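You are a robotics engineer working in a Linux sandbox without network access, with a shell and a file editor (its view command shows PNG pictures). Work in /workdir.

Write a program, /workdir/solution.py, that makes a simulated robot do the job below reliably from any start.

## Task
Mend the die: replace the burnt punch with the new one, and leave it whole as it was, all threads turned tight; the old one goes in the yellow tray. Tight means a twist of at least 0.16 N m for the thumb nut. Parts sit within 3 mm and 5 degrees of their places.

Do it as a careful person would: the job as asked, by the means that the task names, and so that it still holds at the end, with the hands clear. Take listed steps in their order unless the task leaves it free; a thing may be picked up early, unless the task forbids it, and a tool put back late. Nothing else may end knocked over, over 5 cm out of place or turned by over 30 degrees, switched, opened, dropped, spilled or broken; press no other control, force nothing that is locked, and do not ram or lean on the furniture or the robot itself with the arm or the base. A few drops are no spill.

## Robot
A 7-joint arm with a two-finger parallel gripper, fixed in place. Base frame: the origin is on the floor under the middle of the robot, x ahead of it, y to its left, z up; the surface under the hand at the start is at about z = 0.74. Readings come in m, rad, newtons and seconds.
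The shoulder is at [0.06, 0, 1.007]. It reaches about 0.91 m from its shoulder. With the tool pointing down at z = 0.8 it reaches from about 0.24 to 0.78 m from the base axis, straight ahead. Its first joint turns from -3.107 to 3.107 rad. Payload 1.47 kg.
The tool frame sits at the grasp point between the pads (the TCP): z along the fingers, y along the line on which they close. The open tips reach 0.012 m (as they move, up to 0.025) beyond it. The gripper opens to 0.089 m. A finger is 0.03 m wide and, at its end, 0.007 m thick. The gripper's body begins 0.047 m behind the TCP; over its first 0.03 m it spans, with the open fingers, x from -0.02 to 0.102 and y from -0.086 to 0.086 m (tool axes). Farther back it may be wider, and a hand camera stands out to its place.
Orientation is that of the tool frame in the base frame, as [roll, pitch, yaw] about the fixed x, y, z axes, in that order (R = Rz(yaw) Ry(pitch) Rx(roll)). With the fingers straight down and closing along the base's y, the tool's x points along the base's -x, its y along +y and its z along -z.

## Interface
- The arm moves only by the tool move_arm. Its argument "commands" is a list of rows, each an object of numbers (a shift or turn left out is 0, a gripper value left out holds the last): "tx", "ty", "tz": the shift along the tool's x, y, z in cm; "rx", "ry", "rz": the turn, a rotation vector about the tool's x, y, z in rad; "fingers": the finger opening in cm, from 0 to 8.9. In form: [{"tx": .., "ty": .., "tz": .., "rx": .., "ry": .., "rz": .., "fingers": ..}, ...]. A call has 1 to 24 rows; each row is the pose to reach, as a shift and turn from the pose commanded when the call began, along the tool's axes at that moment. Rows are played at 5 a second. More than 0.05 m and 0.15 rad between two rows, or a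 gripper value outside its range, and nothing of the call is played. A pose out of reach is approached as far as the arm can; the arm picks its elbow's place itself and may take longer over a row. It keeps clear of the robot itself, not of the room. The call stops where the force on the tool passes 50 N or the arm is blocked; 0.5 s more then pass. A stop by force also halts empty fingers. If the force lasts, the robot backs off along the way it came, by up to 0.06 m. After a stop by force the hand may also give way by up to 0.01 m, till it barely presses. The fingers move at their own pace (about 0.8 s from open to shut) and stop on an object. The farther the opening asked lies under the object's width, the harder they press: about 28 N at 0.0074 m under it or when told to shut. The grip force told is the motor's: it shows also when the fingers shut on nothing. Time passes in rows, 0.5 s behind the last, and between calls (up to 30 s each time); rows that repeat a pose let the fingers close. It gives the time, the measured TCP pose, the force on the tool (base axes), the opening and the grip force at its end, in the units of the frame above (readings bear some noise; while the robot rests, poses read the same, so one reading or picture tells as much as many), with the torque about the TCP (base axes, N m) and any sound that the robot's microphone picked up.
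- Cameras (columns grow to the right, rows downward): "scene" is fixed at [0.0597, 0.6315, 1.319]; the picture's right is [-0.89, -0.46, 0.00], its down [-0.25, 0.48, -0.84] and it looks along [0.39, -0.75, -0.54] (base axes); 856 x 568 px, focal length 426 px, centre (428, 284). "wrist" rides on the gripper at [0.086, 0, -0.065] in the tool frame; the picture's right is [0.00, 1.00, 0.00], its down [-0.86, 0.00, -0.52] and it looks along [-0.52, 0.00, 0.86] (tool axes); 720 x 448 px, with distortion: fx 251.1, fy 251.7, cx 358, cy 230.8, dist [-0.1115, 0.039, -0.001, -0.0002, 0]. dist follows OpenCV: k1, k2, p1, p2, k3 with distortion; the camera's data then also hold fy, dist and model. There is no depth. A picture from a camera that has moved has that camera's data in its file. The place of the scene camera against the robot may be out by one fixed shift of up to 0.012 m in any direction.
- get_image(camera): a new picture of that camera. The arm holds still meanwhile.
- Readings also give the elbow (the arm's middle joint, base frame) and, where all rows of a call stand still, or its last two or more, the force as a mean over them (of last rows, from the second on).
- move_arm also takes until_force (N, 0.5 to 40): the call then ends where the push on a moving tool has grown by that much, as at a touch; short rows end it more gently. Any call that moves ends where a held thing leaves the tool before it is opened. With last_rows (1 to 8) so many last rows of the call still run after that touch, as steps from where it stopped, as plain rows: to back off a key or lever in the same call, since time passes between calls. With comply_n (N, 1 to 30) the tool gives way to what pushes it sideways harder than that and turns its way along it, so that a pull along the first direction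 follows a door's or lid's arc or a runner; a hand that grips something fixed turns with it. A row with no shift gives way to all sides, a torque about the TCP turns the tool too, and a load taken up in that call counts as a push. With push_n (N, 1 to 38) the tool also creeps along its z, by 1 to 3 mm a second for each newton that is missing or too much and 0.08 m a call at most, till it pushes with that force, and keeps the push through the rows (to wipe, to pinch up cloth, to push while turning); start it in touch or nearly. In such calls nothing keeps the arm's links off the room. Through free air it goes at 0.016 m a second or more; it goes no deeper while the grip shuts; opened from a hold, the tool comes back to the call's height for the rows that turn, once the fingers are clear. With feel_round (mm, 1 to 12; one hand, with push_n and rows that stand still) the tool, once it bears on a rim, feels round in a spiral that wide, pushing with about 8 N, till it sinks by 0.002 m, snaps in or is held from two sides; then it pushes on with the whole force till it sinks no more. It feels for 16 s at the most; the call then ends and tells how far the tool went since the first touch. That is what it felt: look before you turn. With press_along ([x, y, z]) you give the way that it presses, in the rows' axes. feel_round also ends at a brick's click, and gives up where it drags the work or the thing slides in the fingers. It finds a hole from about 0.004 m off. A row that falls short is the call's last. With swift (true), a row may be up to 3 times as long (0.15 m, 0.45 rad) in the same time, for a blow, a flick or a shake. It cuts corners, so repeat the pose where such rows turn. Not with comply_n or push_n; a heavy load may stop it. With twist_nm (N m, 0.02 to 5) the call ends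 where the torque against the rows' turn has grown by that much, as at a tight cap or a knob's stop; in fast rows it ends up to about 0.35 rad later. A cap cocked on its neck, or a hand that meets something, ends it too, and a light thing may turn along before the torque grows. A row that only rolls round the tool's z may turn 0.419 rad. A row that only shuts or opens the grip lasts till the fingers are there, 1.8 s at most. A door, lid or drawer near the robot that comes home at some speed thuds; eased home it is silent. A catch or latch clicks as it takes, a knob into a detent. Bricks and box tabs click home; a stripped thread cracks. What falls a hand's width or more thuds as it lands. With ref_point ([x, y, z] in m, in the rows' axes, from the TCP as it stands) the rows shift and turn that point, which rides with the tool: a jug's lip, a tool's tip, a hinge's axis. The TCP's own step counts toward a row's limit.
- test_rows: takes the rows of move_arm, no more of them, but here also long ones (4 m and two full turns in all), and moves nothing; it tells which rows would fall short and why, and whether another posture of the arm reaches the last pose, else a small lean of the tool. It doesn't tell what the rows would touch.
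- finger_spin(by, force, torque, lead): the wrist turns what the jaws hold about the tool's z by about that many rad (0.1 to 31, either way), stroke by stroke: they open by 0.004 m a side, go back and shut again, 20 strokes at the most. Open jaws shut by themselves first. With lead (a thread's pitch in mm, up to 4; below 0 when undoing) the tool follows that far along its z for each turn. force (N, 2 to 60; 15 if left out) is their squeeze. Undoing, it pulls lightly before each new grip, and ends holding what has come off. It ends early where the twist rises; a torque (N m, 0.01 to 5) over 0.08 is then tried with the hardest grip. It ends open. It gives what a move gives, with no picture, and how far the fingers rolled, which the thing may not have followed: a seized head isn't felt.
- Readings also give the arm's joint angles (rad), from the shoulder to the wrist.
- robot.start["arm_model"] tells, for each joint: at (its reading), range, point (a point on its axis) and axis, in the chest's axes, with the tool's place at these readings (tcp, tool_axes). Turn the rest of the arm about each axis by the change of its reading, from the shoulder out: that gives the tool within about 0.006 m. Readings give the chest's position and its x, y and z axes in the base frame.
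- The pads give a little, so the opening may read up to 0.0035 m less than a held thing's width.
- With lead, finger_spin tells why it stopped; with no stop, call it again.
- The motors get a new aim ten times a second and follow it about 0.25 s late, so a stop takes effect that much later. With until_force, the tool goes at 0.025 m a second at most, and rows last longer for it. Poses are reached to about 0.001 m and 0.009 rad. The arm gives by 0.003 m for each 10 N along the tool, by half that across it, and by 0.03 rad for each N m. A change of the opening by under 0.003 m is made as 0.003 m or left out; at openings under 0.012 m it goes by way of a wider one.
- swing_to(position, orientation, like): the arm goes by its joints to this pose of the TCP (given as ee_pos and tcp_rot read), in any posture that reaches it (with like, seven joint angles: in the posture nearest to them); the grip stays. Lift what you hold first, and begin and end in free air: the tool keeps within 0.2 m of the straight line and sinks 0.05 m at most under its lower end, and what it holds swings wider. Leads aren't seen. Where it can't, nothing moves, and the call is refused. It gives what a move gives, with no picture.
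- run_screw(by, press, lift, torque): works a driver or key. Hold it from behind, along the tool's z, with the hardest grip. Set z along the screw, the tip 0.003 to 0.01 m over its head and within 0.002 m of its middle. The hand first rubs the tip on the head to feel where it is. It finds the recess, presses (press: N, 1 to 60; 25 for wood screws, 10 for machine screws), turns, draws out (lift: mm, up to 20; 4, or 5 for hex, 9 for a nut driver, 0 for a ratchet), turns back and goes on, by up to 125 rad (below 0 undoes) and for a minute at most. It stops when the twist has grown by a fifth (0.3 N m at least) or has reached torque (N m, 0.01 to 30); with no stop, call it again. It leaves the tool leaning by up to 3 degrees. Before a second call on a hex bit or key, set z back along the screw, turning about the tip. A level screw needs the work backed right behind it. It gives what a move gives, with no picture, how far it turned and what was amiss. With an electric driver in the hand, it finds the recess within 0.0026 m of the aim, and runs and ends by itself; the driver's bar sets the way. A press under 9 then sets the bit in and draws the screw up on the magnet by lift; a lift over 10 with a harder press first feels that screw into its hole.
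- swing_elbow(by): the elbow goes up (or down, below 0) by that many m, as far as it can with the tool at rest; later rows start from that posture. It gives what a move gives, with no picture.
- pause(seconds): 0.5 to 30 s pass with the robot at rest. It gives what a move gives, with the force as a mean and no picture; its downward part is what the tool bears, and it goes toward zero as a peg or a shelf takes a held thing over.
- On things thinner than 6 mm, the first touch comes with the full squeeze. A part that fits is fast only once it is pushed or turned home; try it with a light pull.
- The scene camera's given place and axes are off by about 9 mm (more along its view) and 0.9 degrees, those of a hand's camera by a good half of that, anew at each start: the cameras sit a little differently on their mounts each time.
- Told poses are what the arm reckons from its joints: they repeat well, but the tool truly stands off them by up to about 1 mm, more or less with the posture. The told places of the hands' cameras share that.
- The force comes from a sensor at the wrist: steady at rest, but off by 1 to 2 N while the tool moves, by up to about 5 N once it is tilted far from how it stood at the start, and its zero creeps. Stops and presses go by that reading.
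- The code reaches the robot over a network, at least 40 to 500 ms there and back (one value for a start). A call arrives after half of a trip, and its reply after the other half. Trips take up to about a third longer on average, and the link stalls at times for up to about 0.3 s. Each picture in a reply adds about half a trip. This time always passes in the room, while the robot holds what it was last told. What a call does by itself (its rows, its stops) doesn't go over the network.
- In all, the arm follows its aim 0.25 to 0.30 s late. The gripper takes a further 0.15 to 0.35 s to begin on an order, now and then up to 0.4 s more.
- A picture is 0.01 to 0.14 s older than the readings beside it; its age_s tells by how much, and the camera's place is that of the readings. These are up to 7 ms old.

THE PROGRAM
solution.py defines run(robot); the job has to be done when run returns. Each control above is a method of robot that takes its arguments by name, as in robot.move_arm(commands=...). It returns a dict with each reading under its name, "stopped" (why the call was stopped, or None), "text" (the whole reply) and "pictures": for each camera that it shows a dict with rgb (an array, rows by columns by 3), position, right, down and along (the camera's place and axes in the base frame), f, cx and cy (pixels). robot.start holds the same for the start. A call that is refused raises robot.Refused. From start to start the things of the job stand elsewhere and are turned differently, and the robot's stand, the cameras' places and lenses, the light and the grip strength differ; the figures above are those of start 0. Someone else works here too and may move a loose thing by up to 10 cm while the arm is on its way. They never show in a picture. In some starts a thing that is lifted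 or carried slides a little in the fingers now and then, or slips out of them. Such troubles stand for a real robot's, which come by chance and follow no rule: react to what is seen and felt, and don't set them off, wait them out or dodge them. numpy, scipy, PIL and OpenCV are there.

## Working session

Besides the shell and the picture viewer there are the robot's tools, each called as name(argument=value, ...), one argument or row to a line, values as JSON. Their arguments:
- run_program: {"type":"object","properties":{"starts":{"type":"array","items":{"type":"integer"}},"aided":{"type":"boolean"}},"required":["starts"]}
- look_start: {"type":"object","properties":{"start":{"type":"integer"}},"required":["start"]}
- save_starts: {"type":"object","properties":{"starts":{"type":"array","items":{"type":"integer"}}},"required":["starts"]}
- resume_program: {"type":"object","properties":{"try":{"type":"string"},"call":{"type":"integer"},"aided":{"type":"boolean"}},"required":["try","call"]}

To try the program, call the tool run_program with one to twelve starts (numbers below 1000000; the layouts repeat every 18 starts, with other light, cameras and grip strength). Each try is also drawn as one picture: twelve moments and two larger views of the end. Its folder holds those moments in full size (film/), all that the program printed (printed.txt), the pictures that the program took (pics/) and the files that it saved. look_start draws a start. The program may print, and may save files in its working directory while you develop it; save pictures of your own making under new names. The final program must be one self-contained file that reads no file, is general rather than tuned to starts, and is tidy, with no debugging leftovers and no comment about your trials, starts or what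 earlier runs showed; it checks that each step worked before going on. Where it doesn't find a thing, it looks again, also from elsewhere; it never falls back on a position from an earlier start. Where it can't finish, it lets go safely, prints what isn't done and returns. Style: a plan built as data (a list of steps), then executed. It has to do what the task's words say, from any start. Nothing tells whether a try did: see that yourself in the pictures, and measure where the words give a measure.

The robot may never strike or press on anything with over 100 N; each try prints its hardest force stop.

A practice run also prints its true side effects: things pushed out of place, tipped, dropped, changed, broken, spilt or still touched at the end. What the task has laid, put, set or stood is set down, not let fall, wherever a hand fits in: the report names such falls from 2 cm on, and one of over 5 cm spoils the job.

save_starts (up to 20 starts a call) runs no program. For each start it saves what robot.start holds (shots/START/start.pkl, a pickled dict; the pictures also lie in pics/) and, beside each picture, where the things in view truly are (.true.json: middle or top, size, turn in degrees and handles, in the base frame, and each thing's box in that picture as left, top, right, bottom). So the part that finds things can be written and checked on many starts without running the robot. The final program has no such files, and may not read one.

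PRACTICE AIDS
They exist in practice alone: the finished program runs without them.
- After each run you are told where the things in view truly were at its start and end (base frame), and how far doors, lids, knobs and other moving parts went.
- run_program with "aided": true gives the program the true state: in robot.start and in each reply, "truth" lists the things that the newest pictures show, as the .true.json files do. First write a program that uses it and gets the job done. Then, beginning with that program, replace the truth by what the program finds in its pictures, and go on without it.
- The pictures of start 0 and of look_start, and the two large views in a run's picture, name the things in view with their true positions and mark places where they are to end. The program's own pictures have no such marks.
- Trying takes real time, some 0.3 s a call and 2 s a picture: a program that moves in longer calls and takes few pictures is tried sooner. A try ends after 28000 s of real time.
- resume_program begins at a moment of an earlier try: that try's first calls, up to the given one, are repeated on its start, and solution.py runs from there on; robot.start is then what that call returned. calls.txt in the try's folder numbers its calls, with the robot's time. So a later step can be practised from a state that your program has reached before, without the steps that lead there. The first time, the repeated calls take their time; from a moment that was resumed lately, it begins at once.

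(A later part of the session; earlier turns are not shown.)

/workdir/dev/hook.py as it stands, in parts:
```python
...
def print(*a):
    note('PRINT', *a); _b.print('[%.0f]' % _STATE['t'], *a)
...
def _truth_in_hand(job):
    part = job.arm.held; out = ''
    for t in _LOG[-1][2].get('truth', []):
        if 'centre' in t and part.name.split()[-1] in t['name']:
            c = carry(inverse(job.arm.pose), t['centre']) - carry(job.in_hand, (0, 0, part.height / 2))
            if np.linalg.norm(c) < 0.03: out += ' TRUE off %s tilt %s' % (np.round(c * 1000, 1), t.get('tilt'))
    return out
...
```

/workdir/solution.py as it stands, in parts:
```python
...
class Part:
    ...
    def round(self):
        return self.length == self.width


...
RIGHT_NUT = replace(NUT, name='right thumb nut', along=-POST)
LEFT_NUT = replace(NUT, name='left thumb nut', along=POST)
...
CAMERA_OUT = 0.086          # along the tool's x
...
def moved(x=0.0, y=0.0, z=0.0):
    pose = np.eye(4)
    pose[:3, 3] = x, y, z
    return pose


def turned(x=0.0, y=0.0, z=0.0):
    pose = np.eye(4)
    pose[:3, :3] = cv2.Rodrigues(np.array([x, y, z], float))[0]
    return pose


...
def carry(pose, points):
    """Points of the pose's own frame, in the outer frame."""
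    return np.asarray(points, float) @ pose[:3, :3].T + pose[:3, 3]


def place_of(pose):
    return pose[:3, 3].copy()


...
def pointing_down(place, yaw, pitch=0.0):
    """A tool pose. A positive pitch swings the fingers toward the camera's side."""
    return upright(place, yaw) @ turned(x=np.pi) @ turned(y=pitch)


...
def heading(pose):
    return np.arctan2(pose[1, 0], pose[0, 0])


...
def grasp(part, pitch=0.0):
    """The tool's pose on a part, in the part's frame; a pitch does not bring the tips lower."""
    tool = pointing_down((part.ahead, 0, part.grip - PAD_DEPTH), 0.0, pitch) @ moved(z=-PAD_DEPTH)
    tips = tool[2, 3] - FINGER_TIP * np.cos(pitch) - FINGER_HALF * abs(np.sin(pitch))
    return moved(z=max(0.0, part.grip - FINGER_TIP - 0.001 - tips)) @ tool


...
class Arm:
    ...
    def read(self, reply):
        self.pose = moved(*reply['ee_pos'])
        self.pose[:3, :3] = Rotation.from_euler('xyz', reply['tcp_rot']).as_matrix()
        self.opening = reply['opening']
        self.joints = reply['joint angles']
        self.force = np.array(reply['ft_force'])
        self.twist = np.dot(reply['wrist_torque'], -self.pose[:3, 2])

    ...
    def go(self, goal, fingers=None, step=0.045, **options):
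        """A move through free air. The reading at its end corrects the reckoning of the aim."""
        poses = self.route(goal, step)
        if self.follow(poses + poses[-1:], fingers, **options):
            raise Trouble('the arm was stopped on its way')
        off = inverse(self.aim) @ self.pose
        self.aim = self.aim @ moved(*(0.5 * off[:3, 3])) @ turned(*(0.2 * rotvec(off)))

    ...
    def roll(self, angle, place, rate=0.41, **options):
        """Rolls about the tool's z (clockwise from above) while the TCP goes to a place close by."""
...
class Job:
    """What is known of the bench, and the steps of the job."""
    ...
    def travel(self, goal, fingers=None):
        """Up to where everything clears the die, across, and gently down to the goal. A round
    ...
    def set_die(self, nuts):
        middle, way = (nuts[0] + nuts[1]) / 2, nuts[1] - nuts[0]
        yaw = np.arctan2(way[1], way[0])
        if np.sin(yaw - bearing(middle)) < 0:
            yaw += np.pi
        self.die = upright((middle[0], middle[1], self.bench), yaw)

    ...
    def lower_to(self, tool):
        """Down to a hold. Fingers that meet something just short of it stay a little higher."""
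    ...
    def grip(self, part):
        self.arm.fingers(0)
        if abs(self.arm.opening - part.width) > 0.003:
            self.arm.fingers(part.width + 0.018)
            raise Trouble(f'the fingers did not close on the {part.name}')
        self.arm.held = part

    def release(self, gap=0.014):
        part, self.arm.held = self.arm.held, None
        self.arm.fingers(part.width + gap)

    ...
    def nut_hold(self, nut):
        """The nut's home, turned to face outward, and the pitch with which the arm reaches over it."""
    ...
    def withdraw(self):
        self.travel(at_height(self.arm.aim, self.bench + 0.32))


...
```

View /workdir/v/check_54.png

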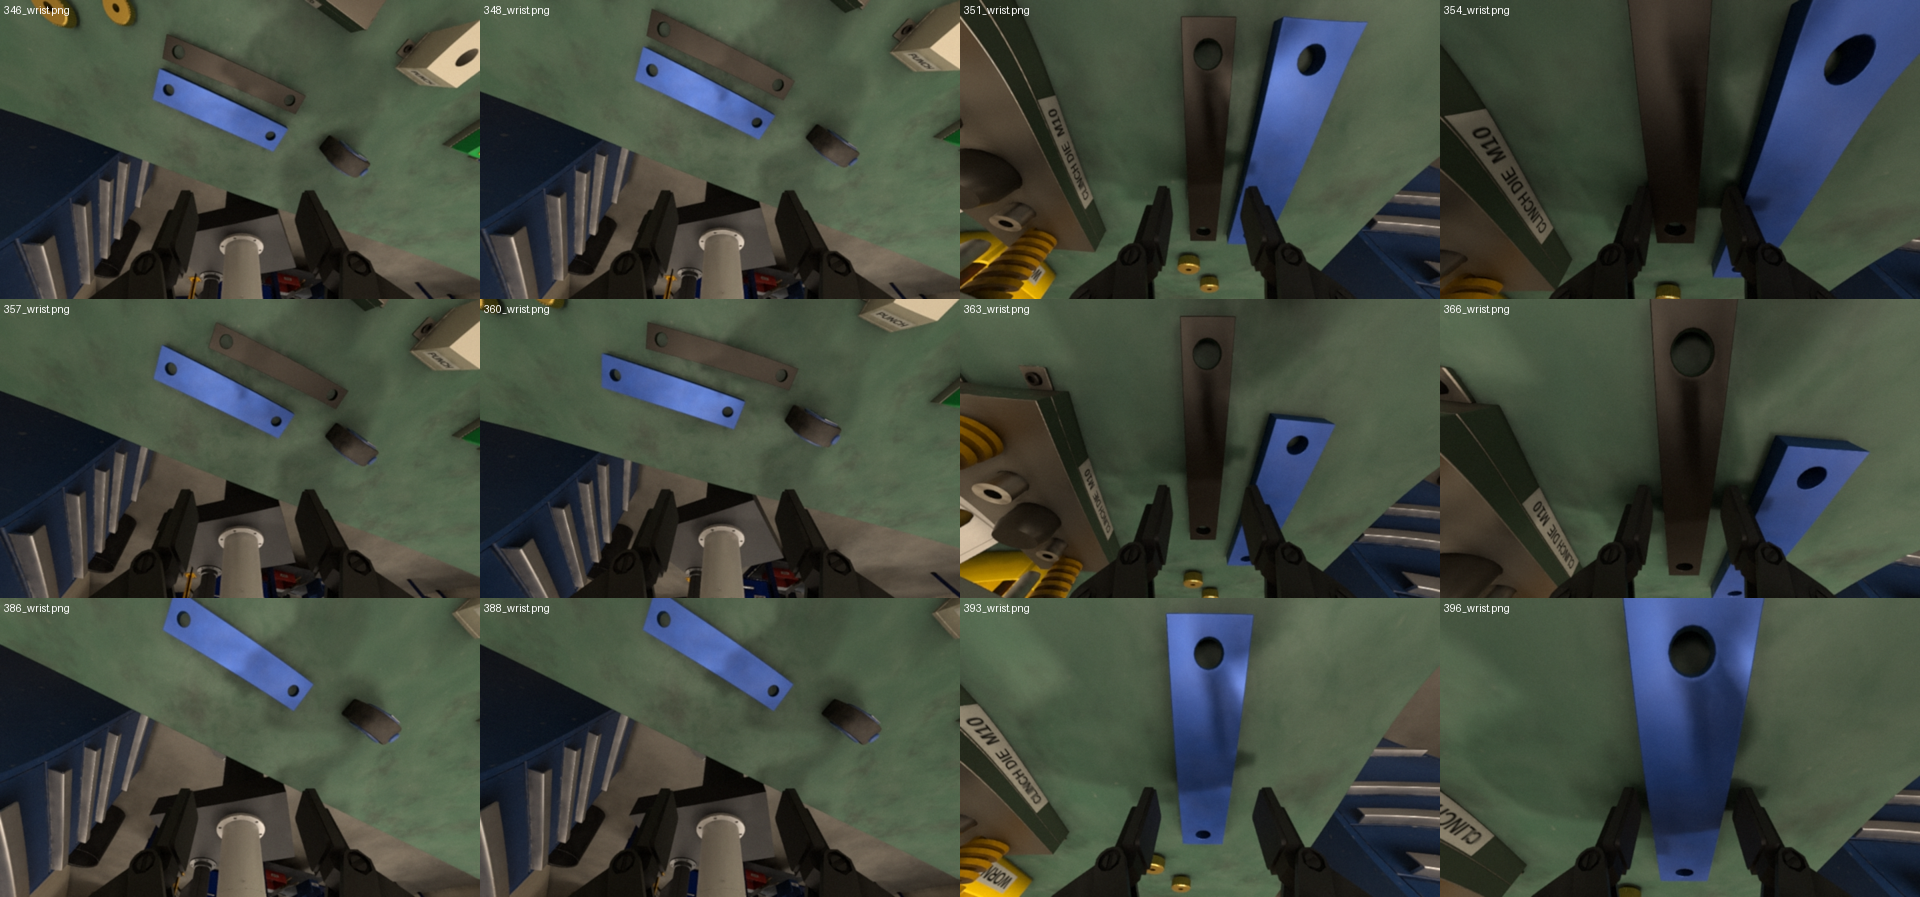

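View /workdir/v/check_59.png

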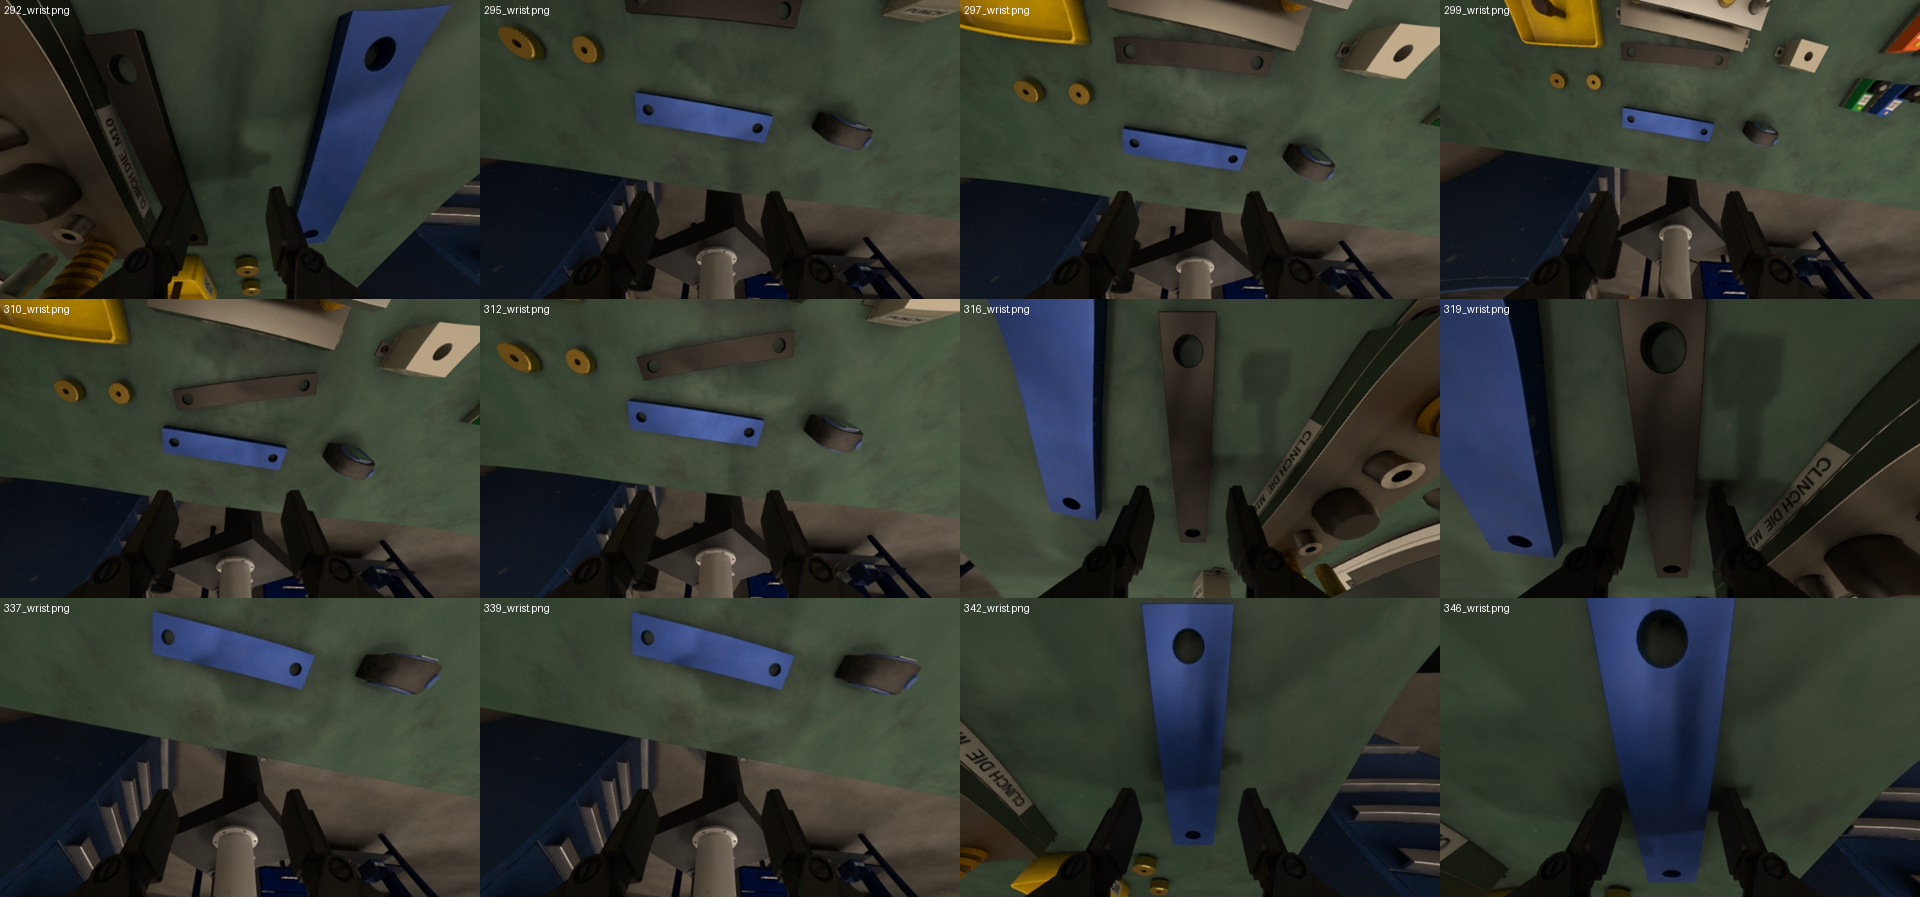

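run_program(
  starts=[63,64,65,66,67,68,69,70,71],
  aided=false,
)

```text
start 63: the program ran to its end; ended at 1019 s after 441 calls; force stops 0; side effects: none; picture: runs/034_start63/film.png
truly, at the start (base frame, m): flange pilot middle [0.53, -0.403, 0.775], turned -135.0 degrees; punch plate middle [0.53, -0.403, 0.832], turned -135.0 degrees; black backing bar middle [0.53, -0.403, 0.862], turned -135.0 degrees; blue top plate middle [0.53, -0.403, 0.874], turned -135.0 degrees; silver punch middle [0.563, -0.371, 0.828], turned -135.0 degrees; new punch middle [0.397, -0.597, 0.769], turned -83.0 degrees; die anvil middle [0.563, -0.371, 0.771], turned -135.0 degrees; die spring middle [0.593, -0.341, 0.797], turned -135.0 degrees; die anvil middle [0.498, -0.436, 0.771], turned -135.0 degrees; die spring middle [0.468, -0.465, 0.797], turned -135.0 degrees; thumb nut middle [0.593, -0.341, 0.891], turned -135.0 degrees; thumb nut middle [0.468, -0.465, 0.891], turned -135.0 degrees; burnt punch middle [0.498, -0.436, 0.828], turned -135.0 degrees; yellow tray top [0.739, -0.256, 0.744], turned -142.0 degrees
truly, at the end (base frame, m): flange pilot middle [0.53, -0.403, 0.775], turned -135.0 degrees; punch plate middle [0.53, -0.403, 0.832], turned -135.0 degrees; black backing bar middle [0.53, -0.403, 0.862], turned -135.0 degrees; blue top plate middle [0.531, -0.403, 0.874], turned -135.0 degrees; silver punch middle [0.563, -0.37, 0.828], turned -135.0 degrees; new punch middle [0.498, -0.435, 0.828], turned 21.0 degrees; die anvil middle [0.563, -0.371, 0.771], turned -135.0 degrees; die spring middle [0.593, -0.341, 0.797], turned -135.0 degrees; die anvil middle [0.498, -0.436, 0.771], turned -135.0 degrees; die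 spring middle [0.468, -0.465, 0.797], turned -135.0 degrees; thumb nut middle [0.593, -0.341, 0.891], turned -152.0 degrees; thumb nut middle [0.468, -0.465, 0.891], turned -84.0 degrees; burnt punch middle [0.739, -0.255, 0.773], turned 159.0 degrees; yellow tray top [0.739, -0.256, 0.744], turned -142.0 degrees; yellow tray middle [0.739, -0.256, 0.757], turned -142.0 degrees
put the top plate back: the top plate is not where it was
The die is mended.

start 64: the program ran to its end; ended at 1087 s after 476 calls; force stops 0; side effects: none; picture: runs/034_start64/film.png
truly, at the start (base frame, m): flange pilot middle [0.71, 0.14, 0.775], turned -90.0 degrees; punch plate middle [0.71, 0.14, 0.832], turned -90.0 degrees; black backing bar middle [0.71, 0.14, 0.862], turned -90.0 degrees; blue top plate middle [0.71, 0.14, 0.874], turned -90.0 degrees; silver punch middle [0.71, 0.186, 0.828], turned -90.0 degrees; new punch middle [0.78, -0.094, 0.769], turned -168.0 degrees; die anvil middle [0.71, 0.186, 0.771], turned -90.0 degrees; die spring middle [0.71, 0.228, 0.797], turned -90.0 degrees; die anvil middle [0.71, 0.094, 0.771], turned -90.0 degrees; die spring middle [0.71, 0.052, 0.797], turned -90.0 degrees; thumb nut middle [0.71, 0.228, 0.891], turned -90.0 degrees; thumb nut middle [0.71, 0.052, 0.891], turned -90.0 degrees; burnt punch middle [0.71, 0.094, 0.828], turned -90.0 degrees; yellow tray top [0.702, 0.407, 0.744], turned -62.0 degrees; tape measure middle [0.51, -0.08, 0.773], turned -91.0 degrees
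truly, at the end (base frame, m): flange pilot middle [0.71, 0.14, 0.775], turned -90.0 degrees; punch plate middle [0.71, 0.14, 0.832], turned -90.0 degrees; black backing bar middle [0.71, 0.14, 0.862], turned -90.0 degrees; blue top plate middle [0.71, 0.14, 0.874], turned -90.0 degrees; silver punch middle [0.71, 0.186, 0.828], turned -90.0 degrees; new punch middle [0.711, 0.094, 0.828], turned 147.0 degrees; die anvil middle [0.71, 0.186, 0.771], turned -90.0 degrees; die spring middle [0.71, 0.228, 0.797], turned -90.0 degrees; die anvil middle [0.71, 0.094, 0.771], turned -90.0 degrees; die spring middle [0.71, 0.052, 0.797], turned -90.0 degrees; thumb nut middle [0.71, 0.228, 0.891], turned -114.0 degrees; thumb nut middle [0.71, 0.052, 0.891], turned -20.0 degrees; burnt punch middle [0.691, 0.402, 0.773], turned -148.0 degrees; yellow tray top [0.702, 0.407, 0.744], turned -62.0 degrees; yellow tray middle [0.702, 0.407, 0.757], turned -62.0 degrees; leaflet middle [0.941, 0.181, 0.873], turned -96.0 degrees
take off the top plate: the top plate slipped out of the fingers
put the backing bar back: the backing bar is not where it was
start the right thumb nut: the right thumb nut slipped out of the fingers
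The die is mended.

start 65: the program ran to its end; ended at 1227 s after 533 calls; force stops 0; side effects: none; picture: runs/034_start65/film.png
truly, at the start (base frame, m): flange pilot middle [0.61, 0.24, 0.775], turned -90.0 degrees; punch plate middle [0.61, 0.24, 0.832], turned -90.0 degrees; black backing bar middle [0.61, 0.24, 0.862], turned -90.0 degrees; blue top plate middle [0.61, 0.24, 0.874], turned -90.0 degrees; silver punch middle [0.61, 0.286, 0.828], turned -90.0 degrees; new punch middle [0.529, 0.066, 0.769], turned 151.0 degrees; die anvil middle [0.61, 0.286, 0.771], turned -90.0 degrees; die spring middle [0.61, 0.328, 0.797], turned -90.0 degrees; die anvil middle [0.61, 0.194, 0.771], turned -90.0 degrees; die spring middle [0.61, 0.152, 0.797], turned -90.0 degrees; thumb nut middle [0.61, 0.328, 0.891], turned -90.0 degrees; thumb nut middle [0.61, 0.152, 0.891], turned -90.0 degrees; burnt punch middle [0.61, 0.194, 0.828], turned -90.0 degrees; yellow tray top [0.62, 0.464, 0.744], turned -99.0 degrees
truly, at the end (base frame, m): flange pilot middle [0.61, 0.24, 0.775], turned -90.0 degrees; punch plate middle [0.61, 0.24, 0.832], turned -90.0 degrees; black backing bar middle [0.61, 0.241, 0.862], turned -90.0 degrees; blue top plate middle [0.611, 0.241, 0.874], turned -90.0 degrees; silver punch middle [0.61, 0.286, 0.828], turned -90.0 degrees; new punch middle [0.611, 0.194, 0.828], turned -104.0 degrees; die anvil middle [0.61, 0.286, 0.771], turned -90.0 degrees; die spring middle [0.61, 0.328, 0.797], turned -90.0 degrees; die anvil middle [0.61, 0.194, 0.771], turned -90.0 degrees; die spring middle [0.61, 0.152, 0.797], turned -90.0 degrees; thumb nut middle [0.61, 0.328, 0.891], turned -156.0 degrees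; thumb nut middle [0.61, 0.152, 0.891], turned -29.0 degrees; burnt punch middle [0.608, 0.466, 0.773], turned -98.0 degrees; yellow tray top [0.62, 0.464, 0.744], turned -99.0 degrees; yellow tray middle [0.62, 0.464, 0.757], turned -99.0 degrees; leaflet middle [0.815, 0.144, 0.873], turned -80.0 degrees
take off the top plate: the top plate slipped out of the fingers
put the top plate back: the top plate slipped out of the fingers
start the left thumb nut: the left thumb nut slipped out of the fingers
start the left thumb nut: the left thumb nut slipped out of the fingers
The die is mended.

start 66: the program ran to its end; ended at 1063 s after 440 calls; force stops 0; side effects: none; picture: runs/034_start66/film.png
truly, at the start (base frame, m): flange pilot middle [0.61, 0.09, 0.775], turned -90.0 degrees; punch plate middle [0.61, 0.09, 0.832], turned -90.0 degrees; black backing bar middle [0.61, 0.09, 0.862], turned -90.0 degrees; blue top plate middle [0.61, 0.09, 0.874], turned -90.0 degrees; silver punch middle [0.61, 0.136, 0.828], turned -90.0 degrees; new punch middle [0.482, 0.154, 0.769], turned 135.0 degrees; die anvil middle [0.61, 0.136, 0.771], turned -90.0 degrees; die spring middle [0.61, 0.178, 0.797], turned -90.0 degrees; die anvil middle [0.61, 0.044, 0.771], turned -90.0 degrees; die spring middle [0.61, 0.002, 0.797], turned -90.0 degrees; thumb nut middle [0.61, 0.178, 0.891], turned -90.0 degrees; thumb nut middle [0.61, 0.002, 0.891], turned -90.0 degrees; burnt punch middle [0.61, 0.044, 0.828], turned -90.0 degrees; yellow tray top [0.543, 0.329, 0.744], turned -86.0 degrees; tape measure middle [0.41, -0.13, 0.773], turned -91.0 degrees; green solenoid valve middle [0.54, -0.325, 0.765], turned -88.0 degrees
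truly, at the end (base frame, m): flange pilot middle [0.61, 0.09, 0.775], turned -90.0 degrees; punch plate middle [0.61, 0.09, 0.832], turned -90.0 degrees; black backing bar middle [0.611, 0.089, 0.862], turned -90.0 degrees; blue top plate middle [0.611, 0.089, 0.874], turned -90.0 degrees; silver punch middle [0.61, 0.136, 0.828], turned -90.0 degrees; new punch middle [0.611, 0.044, 0.828], turned 151.0 degrees; die anvil middle [0.61, 0.136, 0.771], turned -90.0 degrees; die spring middle [0.61, 0.178, 0.797], turned -90.0 degrees; die anvil middle [0.61, 0.044, 0.771], turned -90.0 degrees; die spring middle [0.61, 0.002, 0.797], turned -90.0 degrees; thumb nut middle [0.61, 0.178, 0.891], turned -117.0 degrees; thumb nut middle [0.61, 0.002, 0.891], turned -74.0 degrees; burnt punch middle [0.544, 0.33, 0.773], turned -77.0 degrees; yellow tray top [0.543, 0.329, 0.744], turned -86.0 degrees; yellow tray middle [0.543, 0.329, 0.757], turned -86.0 degrees
The die is mended.

start 67: the program ran to its end; ended at 1007 s after 445 calls; force stops 0; side effects: none; picture: runs/034_start67/film.png
truly, at the start (base frame, m): flange pilot middle [0.66, 0.29, 0.775], turned -90.0 degrees; punch plate middle [0.66, 0.29, 0.832], turned -90.0 degrees; black backing bar middle [0.66, 0.29, 0.862], turned -90.0 degrees; blue top plate middle [0.66, 0.29, 0.874], turned -90.0 degrees; silver punch middle [0.66, 0.336, 0.828], turned -90.0 degrees; new punch middle [0.671, 0.076, 0.769], turned 135.0 degrees; die anvil middle [0.66, 0.336, 0.771], turned -90.0 degrees; die spring middle [0.66, 0.378, 0.797], turned -90.0 degrees; die anvil middle [0.66, 0.244, 0.771], turned -90.0 degrees; die spring middle [0.66, 0.202, 0.797], turned -90.0 degrees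; thumb nut middle [0.66, 0.378, 0.891], turned -90.0 degrees; thumb nut middle [0.66, 0.202, 0.891], turned -90.0 degrees; burnt punch middle [0.66, 0.244, 0.828], turned -90.0 degrees; yellow tray top [0.647, 0.573, 0.744], turned -105.0 degrees
truly, at the end (base frame, m): flange pilot middle [0.66, 0.29, 0.775], turned -90.0 degrees; punch plate middle [0.66, 0.29, 0.832], turned -90.0 degrees; black backing bar middle [0.66, 0.29, 0.862], turned -90.0 degrees; blue top plate middle [0.661, 0.29, 0.874], turned -90.0 degrees; die anvil middle [0.66, 0.336, 0.771], turned -90.0 degrees; die spring middle [0.66, 0.378, 0.797], turned -90.0 degrees; die anvil middle [0.66, 0.244, 0.771], turned -90.0 degrees; die spring middle [0.66, 0.202, 0.797], turned -90.0 degrees; thumb nut middle [0.66, 0.378, 0.891], turned -166.0 degrees; thumb nut middle [0.66, 0.202, 0.891], turned -153.0 degrees; burnt punch middle [0.641, 0.549, 0.773], turned 44.0 degrees; yellow tray top [0.647, 0.573, 0.744], turned -105.0 degrees; yellow tray middle [0.647, 0.573, 0.757], turned -105.0 degrees
The die is mended.

start 68: the program ran to its end; ended at 1050 s after 429 calls; force stops 0; side effects: none; picture: runs/034_start68/film.png
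truly, at the start (base frame, m): flange pilot middle [0.601, -0.403, 0.775], turned -135.0 degrees; punch plate middle [0.601, -0.403, 0.832], turned -135.0 degrees; black backing bar middle [0.601, -0.403, 0.862], turned -135.0 degrees; blue top plate middle [0.601, -0.403, 0.874], turned -135.0 degrees; silver punch middle [0.633, -0.371, 0.828], turned -135.0 degrees; new punch middle [0.495, -0.576, 0.769], turned -31.0 degrees; die anvil middle [0.633, -0.371, 0.771], turned -135.0 degrees; die spring middle [0.663, -0.341, 0.797], turned -135.0 degrees; die anvil middle [0.568, -0.436, 0.771], turned -135.0 degrees; die spring middle [0.539, -0.465, 0.797], turned -135.0 degrees; thumb nut middle [0.663, -0.341, 0.891], turned -135.0 degrees; thumb nut middle [0.539, -0.465, 0.891], turned -135.0 degrees; burnt punch middle [0.568, -0.436, 0.828], turned -135.0 degrees; yellow tray top [0.797, -0.203, 0.744], turned -132.0 degrees
truly, at the end (base frame, m): flange pilot middle [0.601, -0.403, 0.775], turned -135.0 degrees; punch plate middle [0.601, -0.403, 0.832], turned -135.0 degrees; black backing bar middle [0.602, -0.403, 0.862], turned -135.0 degrees; blue top plate middle [0.601, -0.404, 0.874], turned -135.0 degrees; silver punch middle [0.634, -0.371, 0.828], turned -135.0 degrees; new punch middle [0.569, -0.436, 0.828], turned -105.0 degrees; die anvil middle [0.633, -0.371, 0.771], turned -135.0 degrees; die spring middle [0.663, -0.341, 0.797], turned -135.0 degrees; die anvil middle [0.568, -0.436, 0.771], turned -135.0 degrees; die spring middle [0.539, -0.465, 0.797], turned -135.0 degrees; thumb nut middle [0.663, -0.341, 0.891], turned -150.0 degrees; thumb nut middle [0.539, -0.465, 0.891], turned -77.0 degrees; burnt punch middle [0.788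, -0.195, 0.773], turned 164.0 degrees; yellow tray top [0.797, -0.203, 0.744], turned -132.0 degrees; yellow tray middle [0.797, -0.203, 0.757], turned -132.0 degrees; leaflet middle [0.855, -0.501, 0.873], turned -135.0 degrees
The die is mended.

start 69: the program ran to its end; ended at 1011 s after 440 calls; force stops 0; side effects: none; picture: runs/034_start69/film.png
truly, at the start (base frame, m): flange pilot middle [0.636, -0.368, 0.775], turned -135.0 degrees; punch plate middle [0.636, -0.368, 0.832], turned -135.0 degrees; black backing bar middle [0.636, -0.368, 0.862], turned -135.0 degrees; blue top plate middle [0.636, -0.368, 0.874], turned -135.0 degrees; silver punch middle [0.669, -0.335, 0.828], turned -135.0 degrees; new punch middle [0.423, -0.492, 0.769], turned 71.0 degrees; die anvil middle [0.669, -0.335, 0.771], turned -135.0 degrees; die spring middle [0.699, -0.306, 0.797], turned -135.0 degrees; die anvil middle [0.604, -0.4, 0.771], turned -135.0 degrees; die spring middle [0.574, -0.43, 0.797], turned -135.0 degrees; thumb nut middle [0.699, -0.306, 0.891], turned -135.0 degrees; thumb nut middle [0.574, -0.43, 0.891], turned -135.0 degrees; burnt punch middle [0.604, -0.4, 0.828], turned -135.0 degrees; yellow tray top [0.745, -0.148, 0.744], turned -159.0 degrees; tape measure middle [0.339, -0.382, 0.773], turned -136.0 degrees
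truly, at the end (base frame, m): flange pilot middle [0.636, -0.368, 0.775], turned -135.0 degrees; punch plate middle [0.636, -0.368, 0.832], turned -135.0 degrees; black backing bar middle [0.637, -0.368, 0.862], turned -135.0 degrees; blue top plate middle [0.636, -0.368, 0.874], turned -135.0 degrees; silver punch middle [0.669, -0.335, 0.828], turned -135.0 degrees; new punch middle [0.604, -0.401, 0.828], turned 11.0 degrees; die anvil middle [0.669, -0.335, 0.771], turned -135.0 degrees; die spring middle [0.699, -0.306, 0.797], turned -135.0 degrees; die anvil middle [0.604, -0.4, 0.771], turned -135.0 degrees; die spring middle [0.574, -0.43, 0.797], turned -135.0 degrees; thumb nut middle [0.699, -0.306, 0.891], turned -171.0 degrees; thumb nut middle [0.574, -0.43, 0.891], turned -84.0 degrees; burnt punch middle [0.746, -0.148, 0.773], turned -124.0 degrees; yellow tray top [0.745, -0.148, 0.744], turned -159.0 degrees; yellow tray middle [0.745, -0.148, 0.757], turned -159.0 degrees
The die is mended.

start 70: the program ran to its end; ended at 925 s after 427 calls; force stops 0; side effects: none; picture: runs/034_start70/film.png
truly, at the start (base frame, m): flange pilot middle [0.601, -0.332, 0.775], turned -135.0 degrees; punch plate middle [0.601, -0.332, 0.832], turned -135.0 degrees; black backing bar middle [0.601, -0.332, 0.862], turned -135.0 degrees; blue top plate middle [0.601, -0.332, 0.874], turned -135.0 degrees; silver punch middle [0.634, -0.3, 0.828], turned -135.0 degrees; die anvil middle [0.634, -0.3, 0.771], turned -135.0 degrees; die spring middle [0.663, -0.27, 0.797], turned -135.0 degrees; die anvil middle [0.569, -0.365, 0.771], turned -135.0 degrees; die spring middle [0.539, -0.395, 0.797], turned -135.0 degrees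; thumb nut middle [0.663, -0.27, 0.891], turned -135.0 degrees; thumb nut middle [0.539, -0.395, 0.891], turned -135.0 degrees; burnt punch middle [0.569, -0.365, 0.828], turned -135.0 degrees; yellow tray top [0.748, -0.127, 0.744], turned -130.0 degrees; tape measure middle [0.304, -0.346, 0.773], turned -136.0 degrees; green solenoid valve middle [0.258, -0.576, 0.765], turned -133.0 degrees; blue solenoid valve middle [0.209, -0.626, 0.765], turned -138.0 degrees
truly, at the end (base frame, m): flange pilot middle [0.601, -0.332, 0.775], turned -135.0 degrees; punch plate middle [0.601, -0.332, 0.832], turned -135.0 degrees; black backing bar middle [0.601, -0.333, 0.862], turned -135.0 degrees; blue top plate middle [0.6, -0.333, 0.874], turned -135.0 degrees; silver punch middle [0.634, -0.3, 0.828], turned -135.0 degrees; new punch middle [0.569, -0.365, 0.828], turned 77.0 degrees; die anvil middle [0.634, -0.3, 0.771], turned -135.0 degrees; die spring middle [0.663, -0.27, 0.797], turned -135.0 degrees; die anvil middle [0.569, -0.365, 0.771], turned -135.0 degrees; die spring middle [0.539, -0.395, 0.797], turned -135.0 degrees; thumb nut middle [0.663, -0.27, 0.891], turned -145.0 degrees; thumb nut middle [0.539, -0.395, 0.891], turned -151.0 degrees; burnt punch middle [0.749, -0.127, 0.773], turned -122.0 degrees; yellow tray top [0.748, -0.127, 0.744], turned -130.0 degrees; yellow tray middle [0.748, -0.127, 0.757], turned -130.0 degrees
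The die is mended.

start 71: the program ran to its end; ended at 951 s after 435 calls; force stops 0; side effects: none; picture: runs/034_start71/film.png
truly, at the start (base frame, m): flange pilot middle [0.61, 0.24, 0.775], turned -90.0 degrees; punch plate middle [0.61, 0.24, 0.832], turned -90.0 degrees; black backing bar middle [0.61, 0.24, 0.862], turned -90.0 degrees; blue top plate middle [0.61, 0.24, 0.874], turned -90.0 degrees; silver punch middle [0.61, 0.286, 0.828], turned -90.0 degrees; new punch middle [0.551, 0.189, 0.769], turned -37.0 degrees; die anvil middle [0.61, 0.286, 0.771], turned -90.0 degrees; die spring middle [0.61, 0.328, 0.797], turned -90.0 degrees; die anvil middle [0.61, 0.194, 0.771], turned -90.0 degrees; die spring middle [0.61, 0.152, 0.797], turned -90.0 degrees; thumb nut middle [0.61, 0.328, 0.891], turned -90.0 degrees; thumb nut middle [0.61, 0.152, 0.891], turned -90.0 degrees; burnt punch middle [0.61, 0.194, 0.828], turned -90.0 degrees; yellow tray top [0.554, 0.482, 0.744], turned -125.0 degrees
truly, at the end (base frame, m): flange pilot middle [0.61, 0.24, 0.775], turned -90.0 degrees; punch plate middle [0.61, 0.24, 0.832], turned -90.0 degrees; black backing bar middle [0.61, 0.24, 0.862], turned -90.0 degrees; blue top plate middle [0.61, 0.241, 0.874], turned -90.0 degrees; silver punch middle [0.61, 0.286, 0.828], turned -90.0 degrees; new punch middle [0.61, 0.194, 0.828], turned -112.0 degrees; die anvil middle [0.61, 0.286, 0.771], turned -90.0 degrees; die spring middle [0.61, 0.328, 0.797], turned -90.0 degrees; die anvil middle [0.61, 0.194, 0.771], turned -90.0 degrees; die spring middle [0.61, 0.152, 0.797], turned -90.0 degrees; thumb nut middle [0.61, 0.328, 0.891], turned -105.0 degrees;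 thumb nut middle [0.61, 0.152, 0.891], turned -103.0 degrees; burnt punch middle [0.554, 0.483, 0.773], turned -67.0 degrees; yellow tray top [0.554, 0.482, 0.744], turned -125.0 degrees; yellow tray middle [0.554, 0.482, 0.757], turned -125.0 degrees
The die is mended.
```

```bash
cd /workdir; cp solution.py dev/final_v1.py; cat > dev/inspect_tail.py <<'E'


def run(robot):
    first = robot.get_image(camera='wrist')
    class R:
        def __getattr__(self, n): return getattr(robot, n)
    r = R(); r.start = first
    job = Job(r); arm = job.arm
    T = first['truth']
    things = T if isinstance(T, list) else T.get('things', T)
    print(str(things)[:300])
    def get(name, reply):
        return [t for t in reply['truth'] if t.get('name') == name]
    nuts = [np.array(t['middle']) for t in get('thumb nut', first)]
    job.set_die(nuts)
    for back, side in ((0.17, 0.0), (0.2, -0.05)):
        job.travel(pointing_down(carry(job.die, (side, back + CAMERA_OUT, 0.21)), heading(job.die) - np.pi / 2, 0.0), fingers=0.07)
        job.arm.go(job.arm.aim @ turned(y=0.55))
        reply = robot.get_image(camera='wrist')
        print('seen', [(t['name'], t.get('middle')) for t in reply['truth'] if 'punch' in t['name']])
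    for nut in (LEFT_NUT, RIGHT_NUT):
        home, pitch = job.nut_hold(nut)
        seat = home @ grasp(nut, pitch)
        job.travel(moved(z=0.04) @ seat, fingers=nut.width + 0.014)
        job.lower_to(seat)
        zero = arm.twist
        job.grip(nut)
        line = []
        for k in range(22):
            arm.roll(0.015, place_of(seat), rate=0.04)
            line.append(round(arm.twist - zero, 2))
        print(nut.name, 'twist while turning on:', line)
        job.release()
    job.withdraw()
E
cat dev/src/*.py dev/inspect_tail.py > solution.py; python -m py_compile solution.py; tail -2 runs/033_start54/calls.txt runs/033_start59/calls.txt runs/034_start67/calls.txt; head -c 600 shots/0/pics/*wrist.true.json 2>/dev/null || ls shots/0 shots/0/*
```

```text
{"time_s": 0.0, "things": [{"name": "flange pilot", "centre": [0.601, -0.262, 0.775], "size": [0.041, 0.041, 0.034], "yaw": -135.0, "tilt": 0, "foot_top_z": [0.758, 0.792], "box": [388, 284, 408, 301]}, {"name": "punch plate", "centre": [0.601, -0.262, 0.832], "size": [0.216, 0.048, 0.014], "yaw": -135.0, "tilt": 0, "foot_top_z": [0.825, 0.839], "box": [351, 275, 445, 342]}, {"name": "black backing bar", "centre": [0.601, -0.262, 0.862], "size": [0.216, 0.032, 0.01], "yaw": -135.0, "tilt": 0, "foot_top_z": [0.857, 0.867], "box": [354, 291, 370, 305]}, {"name": "blue top plate", "centre": [0.60tail: option used in invalid context -- 2
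```

```bash
cd /workdir; python - <<'E'
s=open('dev/inspect_tail.py').read()
s=s.replace("""    T = first['truth']
    things = T if isinstance(T, list) else T.get('things', T)
    print(str(things)[:300])
""","")
s=s.replace("t['middle']","t['centre']").replace("t.get('middle')","t.get('centre'), t.get('tilt')")
open('dev/inspect_tail.py','w').write(s)
E
grep -n truth dev/hook.py dev/plan*.py dev/base.py | head -5
cat dev/src/*.py dev/inspect_tail.py > solution.py; python -m py_compile solution.py; for r in 033_start54 033_start59 034_start67; do tail -n 1 runs/$r/calls.txt; done
```

```text
dev/hook.py:30:def _truth_in_hand(job):
dev/hook.py:32:    for t in _LOG[-1][2].get('truth', []):
dev/hook.py:92:    odd = ['%s %s tilt %s' % (t['name'], np.round(carry(inverse(self.die), t['centre']), 3), t.get('tilt')) for t in _LOG[-1][2].get('truth', [])
dev/planB.py:3:    t = {x['name']: x for x in job.robot.start['truth'] if 'centre' in x}
dev/base.py:37:def truth(r, name):
507 1150.8 s move_arm
458 1076.9 s move_arm
445 1007.3 s move_arm
```

resume_program(
  try="033_start54",
  call=507,
  aided=true,
)

```text
start 54: the program crashed; ended at 1151 s after 1 calls; force stops 0; side effects: none; picture: runs/035_start54/film.png
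truly, at the start (base frame, m): flange pilot middle [0.601, -0.262, 0.775], turned -135.0 degrees; punch plate middle [0.601, -0.262, 0.832], turned -135.0 degrees; black backing bar middle [0.601, -0.262, 0.862], turned -135.0 degrees; blue top plate middle [0.601, -0.262, 0.874], turned -135.0 degrees; silver punch middle [0.634, -0.229, 0.828], turned -135.0 degrees; new punch middle [0.488, -0.432, 0.769], turned 18.0 degrees; die anvil middle [0.634, -0.229, 0.771], turned -135.0 degrees; die spring middle [0.663, -0.2, 0.797], turned -135.0 degrees; die anvil middle [0.568, -0.294, 0.771], turned -135.0 degrees; die spring middle [0.539, -0.324, 0.797], turned -135.0 degrees; thumb nut middle [0.663, -0.2, 0.891], turned -135.0 degrees; thumb nut middle [0.539, -0.324, 0.891], turned -135.0 degrees; burnt punch middle [0.568, -0.294, 0.828], turned -135.0 degrees; tape measure middle [0.304, -0.276, 0.773], turned -136.0 degrees; green solenoid valve middle [0.258, -0.506, 0.765], turned -133.0 degrees; blue solenoid valve middle [0.208, -0.555, 0.765], turned -138.0 degrees
truly, at the end (base frame, m): flange pilot middle [0.601, -0.262, 0.775], turned -135.0 degrees; punch plate middle [0.601, -0.262, 0.832], turned -135.0 degrees; black backing bar middle [0.601, -0.262, 0.862], turned -135.0 degrees; blue top plate middle [0.601, -0.262, 0.874], turned -135.0 degrees; die spring middle [0.663, -0.2, 0.797], turned -135.0 degrees; thumb nut middle [0.663, -0.2, 0.891], turned -141.0 degrees; thumb nut middle [0.539, -0.324, 0.891], turned -78.0 degrees; burnt punch middle [0.813, -0.228, 0.773], turned -15.0 degrees; yellow tray top [0.831, -0.213, 0.744], turned -137.0 degrees; yellow tray middle [0.831, -0.213, 0.757], turned -137.0 degrees; leaflet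 middle [0.647, -0.492, 0.873], turned -132.0 degrees
Traceback (most recent call last):
  File "solution.py", line 1338, in run
    job = Job(r); arm = job.arm
  File "solution.py", line 616, in __init__
    self.robot, self.arm = robot, Arm(robot)
                                  ~~~^^^^^^^
  File "solution.py", line 247, in __init__
    self.read(robot.start)
    ~~~~~~~~~^^^^^^^^^^^^^
  File "solution.py", line 251, in read
    self.pose = moved(*reply['ee_pos'])
                       ~~~~~^^^^^^^^^^
KeyError: 'ee_pos'
```

```bash
cd /workdir; sed -i "s/r.start = first/r.start = dict(robot.start, pictures=first['pictures'])/" dev/inspect_tail.py; cat dev/src/*.py dev/inspect_tail.py > solution.py; python -m py_compile solution.py
```

```text
(no output)
```

resume_program(
  try="033_start54",
  call=507,
  aided=true,
)

```text
start 54: the program ran to its end; ended at 1224 s after 64 calls; force stops 0; side effects: none; picture: runs/036_start54/film.png
truly, at the start (base frame, m): flange pilot middle [0.601, -0.262, 0.775], turned -135.0 degrees; punch plate middle [0.601, -0.262, 0.832], turned -135.0 degrees; black backing bar middle [0.601, -0.262, 0.862], turned -135.0 degrees; blue top plate middle [0.601, -0.262, 0.874], turned -135.0 degrees; silver punch middle [0.634, -0.229, 0.828], turned -135.0 degrees; new punch middle [0.488, -0.432, 0.769], turned 18.0 degrees; die anvil middle [0.634, -0.229, 0.771], turned -135.0 degrees; die spring middle [0.663, -0.2, 0.797], turned -135.0 degrees; die anvil middle [0.568, -0.294, 0.771], turned -135.0 degrees; die spring middle [0.539, -0.324, 0.797], turned -135.0 degrees; thumb nut middle [0.663, -0.2, 0.891], turned -135.0 degrees; thumb nut middle [0.539, -0.324, 0.891], turned -135.0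 degrees; burnt punch middle [0.568, -0.294, 0.828], turned -135.0 degrees; tape measure middle [0.304, -0.276, 0.773], turned -136.0 degrees; green solenoid valve middle [0.258, -0.506, 0.765], turned -133.0 degrees; blue solenoid valve middle [0.208, -0.555, 0.765], turned -138.0 degrees
truly, at the end (base frame, m): flange pilot middle [0.601, -0.262, 0.775], turned -135.0 degrees; punch plate middle [0.601, -0.262, 0.832], turned -135.0 degrees; blue top plate middle [0.601, -0.262, 0.874], turned -135.0 degrees; die spring middle [0.663, -0.2, 0.797], turned -135.0 degrees; die spring middle [0.539, -0.324, 0.797], turned -135.0 degrees; thumb nut middle [0.663, -0.2, 0.891], turned -141.0 degrees; thumb nut middle [0.539, -0.324, 0.891], turned -81.0 degrees; burnt punch middle [0.813, -0.228, 0.773], turned -15.0 degrees; yellow tray top [0.831, -0.213, 0.744], turned -137.0 degrees; leaflet middle [0.647, -0.492, 0.873], turned -132.0 degrees; tape measure middle [0.304, -0.276, 0.773], turned -136.0 degrees; yellow tray middle [0.831, -0.213, 0.757], turned -137.0 degrees; orange solenoid valve middle [0.336, -0.583, 0.765], turned -131.0 degrees; green solenoid valve middle [0.258, -0.506, 0.765], turned -133.0 degrees
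seen [('punch plate', [0.601, -0.262, 0.832], 0), ('silver punch', [0.634, -0.229, 0.828], 0), ('new punch', [0.569, -0.294, 0.828], 0)]
seen [('punch plate', [0.601, -0.262, 0.832], 0), ('silver punch', [0.634, -0.229, 0.828], 0), ('new punch', [0.569, -0.294, 0.828], 0)]
left thumb nut twist while turning on: [np.float64(0.2), np.float64(0.3), np.float64(0.29), np.float64(0.26), np.float64(0.26), np.float64(0.24), np.float64(0.25), np.float64(0.22), np.float64(0.2), np.float64(0.19), np.float64(0.18), np.float64(0.16), np.float64(0.14), np.float64(0.14), np.float64(0.13), np.float64(0.07), np.float64(0.09), np.float64(0.08), np.float64(0.07), np.float64(0.19), np.float64(0.34), np.float64(0.39)]
right thumb nut twist while turning on: [np.float64(0.23), np.float64(0.28), np.float64(0.3), np.float64(0.28), np.float64(0.49), np.float64(0.61), np.float64(0.53), np.float64(0.52), np.float64(0.49), np.float64(0.45), np.float64(0.43), np.float64(0.42), np.float64(0.38), np.float64(0.41), np.float64(0.35), np.float64(0.35), np.float64(0.36), np.float64(0.33), np.float64(0.33), np.float64(0.26), np.float64(0.29), np.float64(0.29)]
```

resume_program(
  try="033_start59",
  call=458,
  aided=true,
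)

```text
start 59: the program ran to its end; ended at 1158 s after 64 calls; force stops 0; side effects: none; picture: runs/037_start59/film.png
truly, at the start (base frame, m): flange pilot middle [0.601, -0.403, 0.775], turned -135.0 degrees; punch plate middle [0.601, -0.403, 0.832], turned -135.0 degrees; black backing bar middle [0.601, -0.403, 0.862], turned -135.0 degrees; blue top plate middle [0.601, -0.403, 0.874], turned -135.0 degrees; silver punch middle [0.633, -0.371, 0.828], turned -135.0 degrees; new punch middle [0.546, -0.592, 0.769], turned 6.0 degrees; die anvil middle [0.633, -0.371, 0.771], turned -135.0 degrees; die spring middle [0.663, -0.341, 0.797], turned -135.0 degrees; die anvil middle [0.568, -0.436, 0.771], turned -135.0 degrees; die spring middle [0.539, -0.465, 0.797], turned -135.0 degrees; thumb nut middle [0.663, -0.341, 0.891], turned -135.0 degrees; thumb nut middle [0.539, -0.465, 0.891], turned -135.0 degrees; burnt punch middle [0.568, -0.436, 0.828], turned -135.0 degrees; yellow tray top [0.726, -0.206, 0.744], turned -128.0 degrees; ear defenders middle [0.446, 0.502, 1.001], turned -45.0 degrees
truly, at the end (base frame, m): flange pilot middle [0.601, -0.403, 0.775], turned -135.0 degrees; punch plate middle [0.601, -0.403, 0.832], turned -135.0 degrees; blue top plate middle [0.602, -0.403, 0.874], turned -135.0 degrees; thumb nut middle [0.663, -0.341, 0.891], turned -168.0 degrees; thumb nut middle [0.539, -0.465, 0.891], turned -78.0 degrees; burnt punch middle [0.727, -0.207, 0.773], turned -128.0 degrees; tape measure middle [0.304, -0.417, 0.773], turned -136.0 degrees; leaflet middle [0.818, -0.577, 0.873], turned -145.0 degrees; yellow tray middle [0.726, -0.206, 0.757], turned -128.0 degrees; orange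 solenoid valve middle [0.336, -0.725, 0.765], turned -131.0 degrees; green solenoid valve middle [0.258, -0.647, 0.765], turned -133.0 degrees
seen [('punch plate', [0.601, -0.403, 0.832], 0), ('silver punch', [0.634, -0.371, 0.828], 0), ('new punch', [0.569, -0.436, 0.828], 0), ('burnt punch', [0.727, -0.207, 0.773], 0)]
seen [('punch plate', [0.601, -0.403, 0.832], 0), ('silver punch', [0.634, -0.371, 0.828], 0), ('new punch', [0.569, -0.436, 0.828], 0), ('burnt punch', [0.727, -0.207, 0.773], 0)]
left thumb nut twist while turning on: [np.float64(0.22), np.float64(0.3), np.float64(0.29), np.float64(0.3), np.float64(0.3), np.float64(0.58), np.float64(0.63), np.float64(0.53), np.float64(0.53), np.float64(0.51), np.float64(0.47), np.float64(0.47), np.float64(0.43), np.float64(0.42), np.float64(0.42), np.float64(0.38), np.float64(0.36), np.float64(0.38), np.float64(0.37), np.float64(0.37), np.float64(0.38), np.float64(0.34)]
right thumb nut twist while turning on: [np.float64(0.26), np.float64(0.3), np.float64(0.29), np.float64(0.31), np.float64(0.29), np.float64(0.29), np.float64(0.26), np.float64(0.27), np.float64(0.26), np.float64(0.25), np.float64(0.2), np.float64(0.2), np.float64(0.22), np.float64(0.21), np.float64(0.22), np.float64(0.17), np.float64(0.18), np.float64(0.11), np.float64(0.12), np.float64(0.27), np.float64(0.29), np.float64(0.38)]
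```

resume_program(
  try="034_start67",
  call=445,
  aided=true,
)

```text
start 67: the program ran to its end; ended at 1077 s after 64 calls; force stops 0; side effects: none; picture: runs/038_start67/film.png
truly, at the start (base frame, m): flange pilot middle [0.66, 0.29, 0.775], turned -90.0 degrees; punch plate middle [0.66, 0.29, 0.832], turned -90.0 degrees; black backing bar middle [0.66, 0.29, 0.862], turned -90.0 degrees; blue top plate middle [0.66, 0.29, 0.874], turned -90.0 degrees; silver punch middle [0.66, 0.336, 0.828], turned -90.0 degrees; new punch middle [0.671, 0.076, 0.769], turned 135.0 degrees; die anvil middle [0.66, 0.336, 0.771], turned -90.0 degrees; die spring middle [0.66, 0.378, 0.797], turned -90.0 degrees; die anvil middle [0.66, 0.244, 0.771], turned -90.0 degrees; die spring middle [0.66, 0.202, 0.797], turned -90.0 degrees; thumb nut middle [0.66, 0.378, 0.891], turned -90.0 degrees; thumb nut middle [0.66, 0.202, 0.891], turned -90.0 degrees; burnt punch middle [0.66, 0.244, 0.828], turned -90.0 degrees; yellow tray top [0.647, 0.573, 0.744], turned -105.0 degrees
truly, at the end (base frame, m): flange pilot middle [0.66, 0.29, 0.775], turned -90.0 degrees; punch plate middle [0.66, 0.29, 0.832], turned -90.0 degrees; black backing bar middle [0.66, 0.29, 0.862], turned -90.0 degrees; blue top plate middle [0.661, 0.29, 0.874], turned -90.0 degrees; die anvil middle [0.66, 0.336, 0.771], turned -90.0 degrees; die spring middle [0.66, 0.378, 0.797], turned -90.0 degrees; die anvil middle [0.66, 0.244, 0.771], turned -90.0 degrees; die spring middle [0.66, 0.202, 0.797], turned -90.0 degrees; thumb nut middle [0.66, 0.378, 0.891], turned -166.0 degrees; thumb nut middle [0.66, 0.202, 0.891], turned -156.0 degrees; burnt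 punch middle [0.641, 0.549, 0.773], turned 44.0 degrees; yellow tray top [0.647, 0.573, 0.744], turned -105.0 degrees; leaflet middle [0.919, 0.295, 0.873], turned -99.0 degrees; tape measure middle [0.46, 0.07, 0.773], turned -91.0 degrees; orange solenoid valve middle [0.7, -0.125, 0.765], turned -86.0 degrees; green solenoid valve middle [0.59, -0.125, 0.765], turned -88.0 degrees
seen [('punch plate', [0.66, 0.29, 0.832], 0), ('silver punch', [0.66, 0.336, 0.828], 0), ('new punch', [0.661, 0.244, 0.828], 0), ('burnt punch', [0.641, 0.549, 0.773], 0)]
seen [('punch plate', [0.66, 0.29, 0.832], 0), ('silver punch', [0.66, 0.336, 0.828], 0), ('new punch', [0.661, 0.244, 0.828], 0), ('burnt punch', [0.641, 0.549, 0.773], 0)]
left thumb nut twist while turning on: [np.float64(0.09), np.float64(0.11), np.float64(0.29), np.float64(0.24), np.float64(0.44), np.float64(0.47), np.float64(0.49), np.float64(0.5), np.float64(0.51), np.float64(0.5), np.float64(0.35), np.float64(0.44), np.float64(0.42), np.float64(0.41), np.float64(0.41), np.float64(0.4), np.float64(0.37), np.float64(0.35), np.float64(0.36), np.float64(0.36), np.float64(0.34), np.float64(0.3)]
right thumb nut twist while turning on: [np.float64(0.17), np.float64(0.11), np.float64(0.1), np.float64(0.1), np.float64(0.09), np.float64(0.18), np.float64(0.25), np.float64(0.29), np.float64(0.3), np.float64(0.31), np.float64(0.37), np.float64(0.44), np.float64(0.51), np.float64(0.57), np.float64(0.66), np.float64(0.53), np.float64(0.49), np.float64(0.39), np.float64(0.44), np.float64(0.41), np.float64(0.42), np.float64(0.4)]
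```

```bash
cd /workdir; cp dev/final_v1.py solution.py; md5sum solution.py
```

```text
ec1f2775a21d47c55def35fdcc693ef0  solution.py
```

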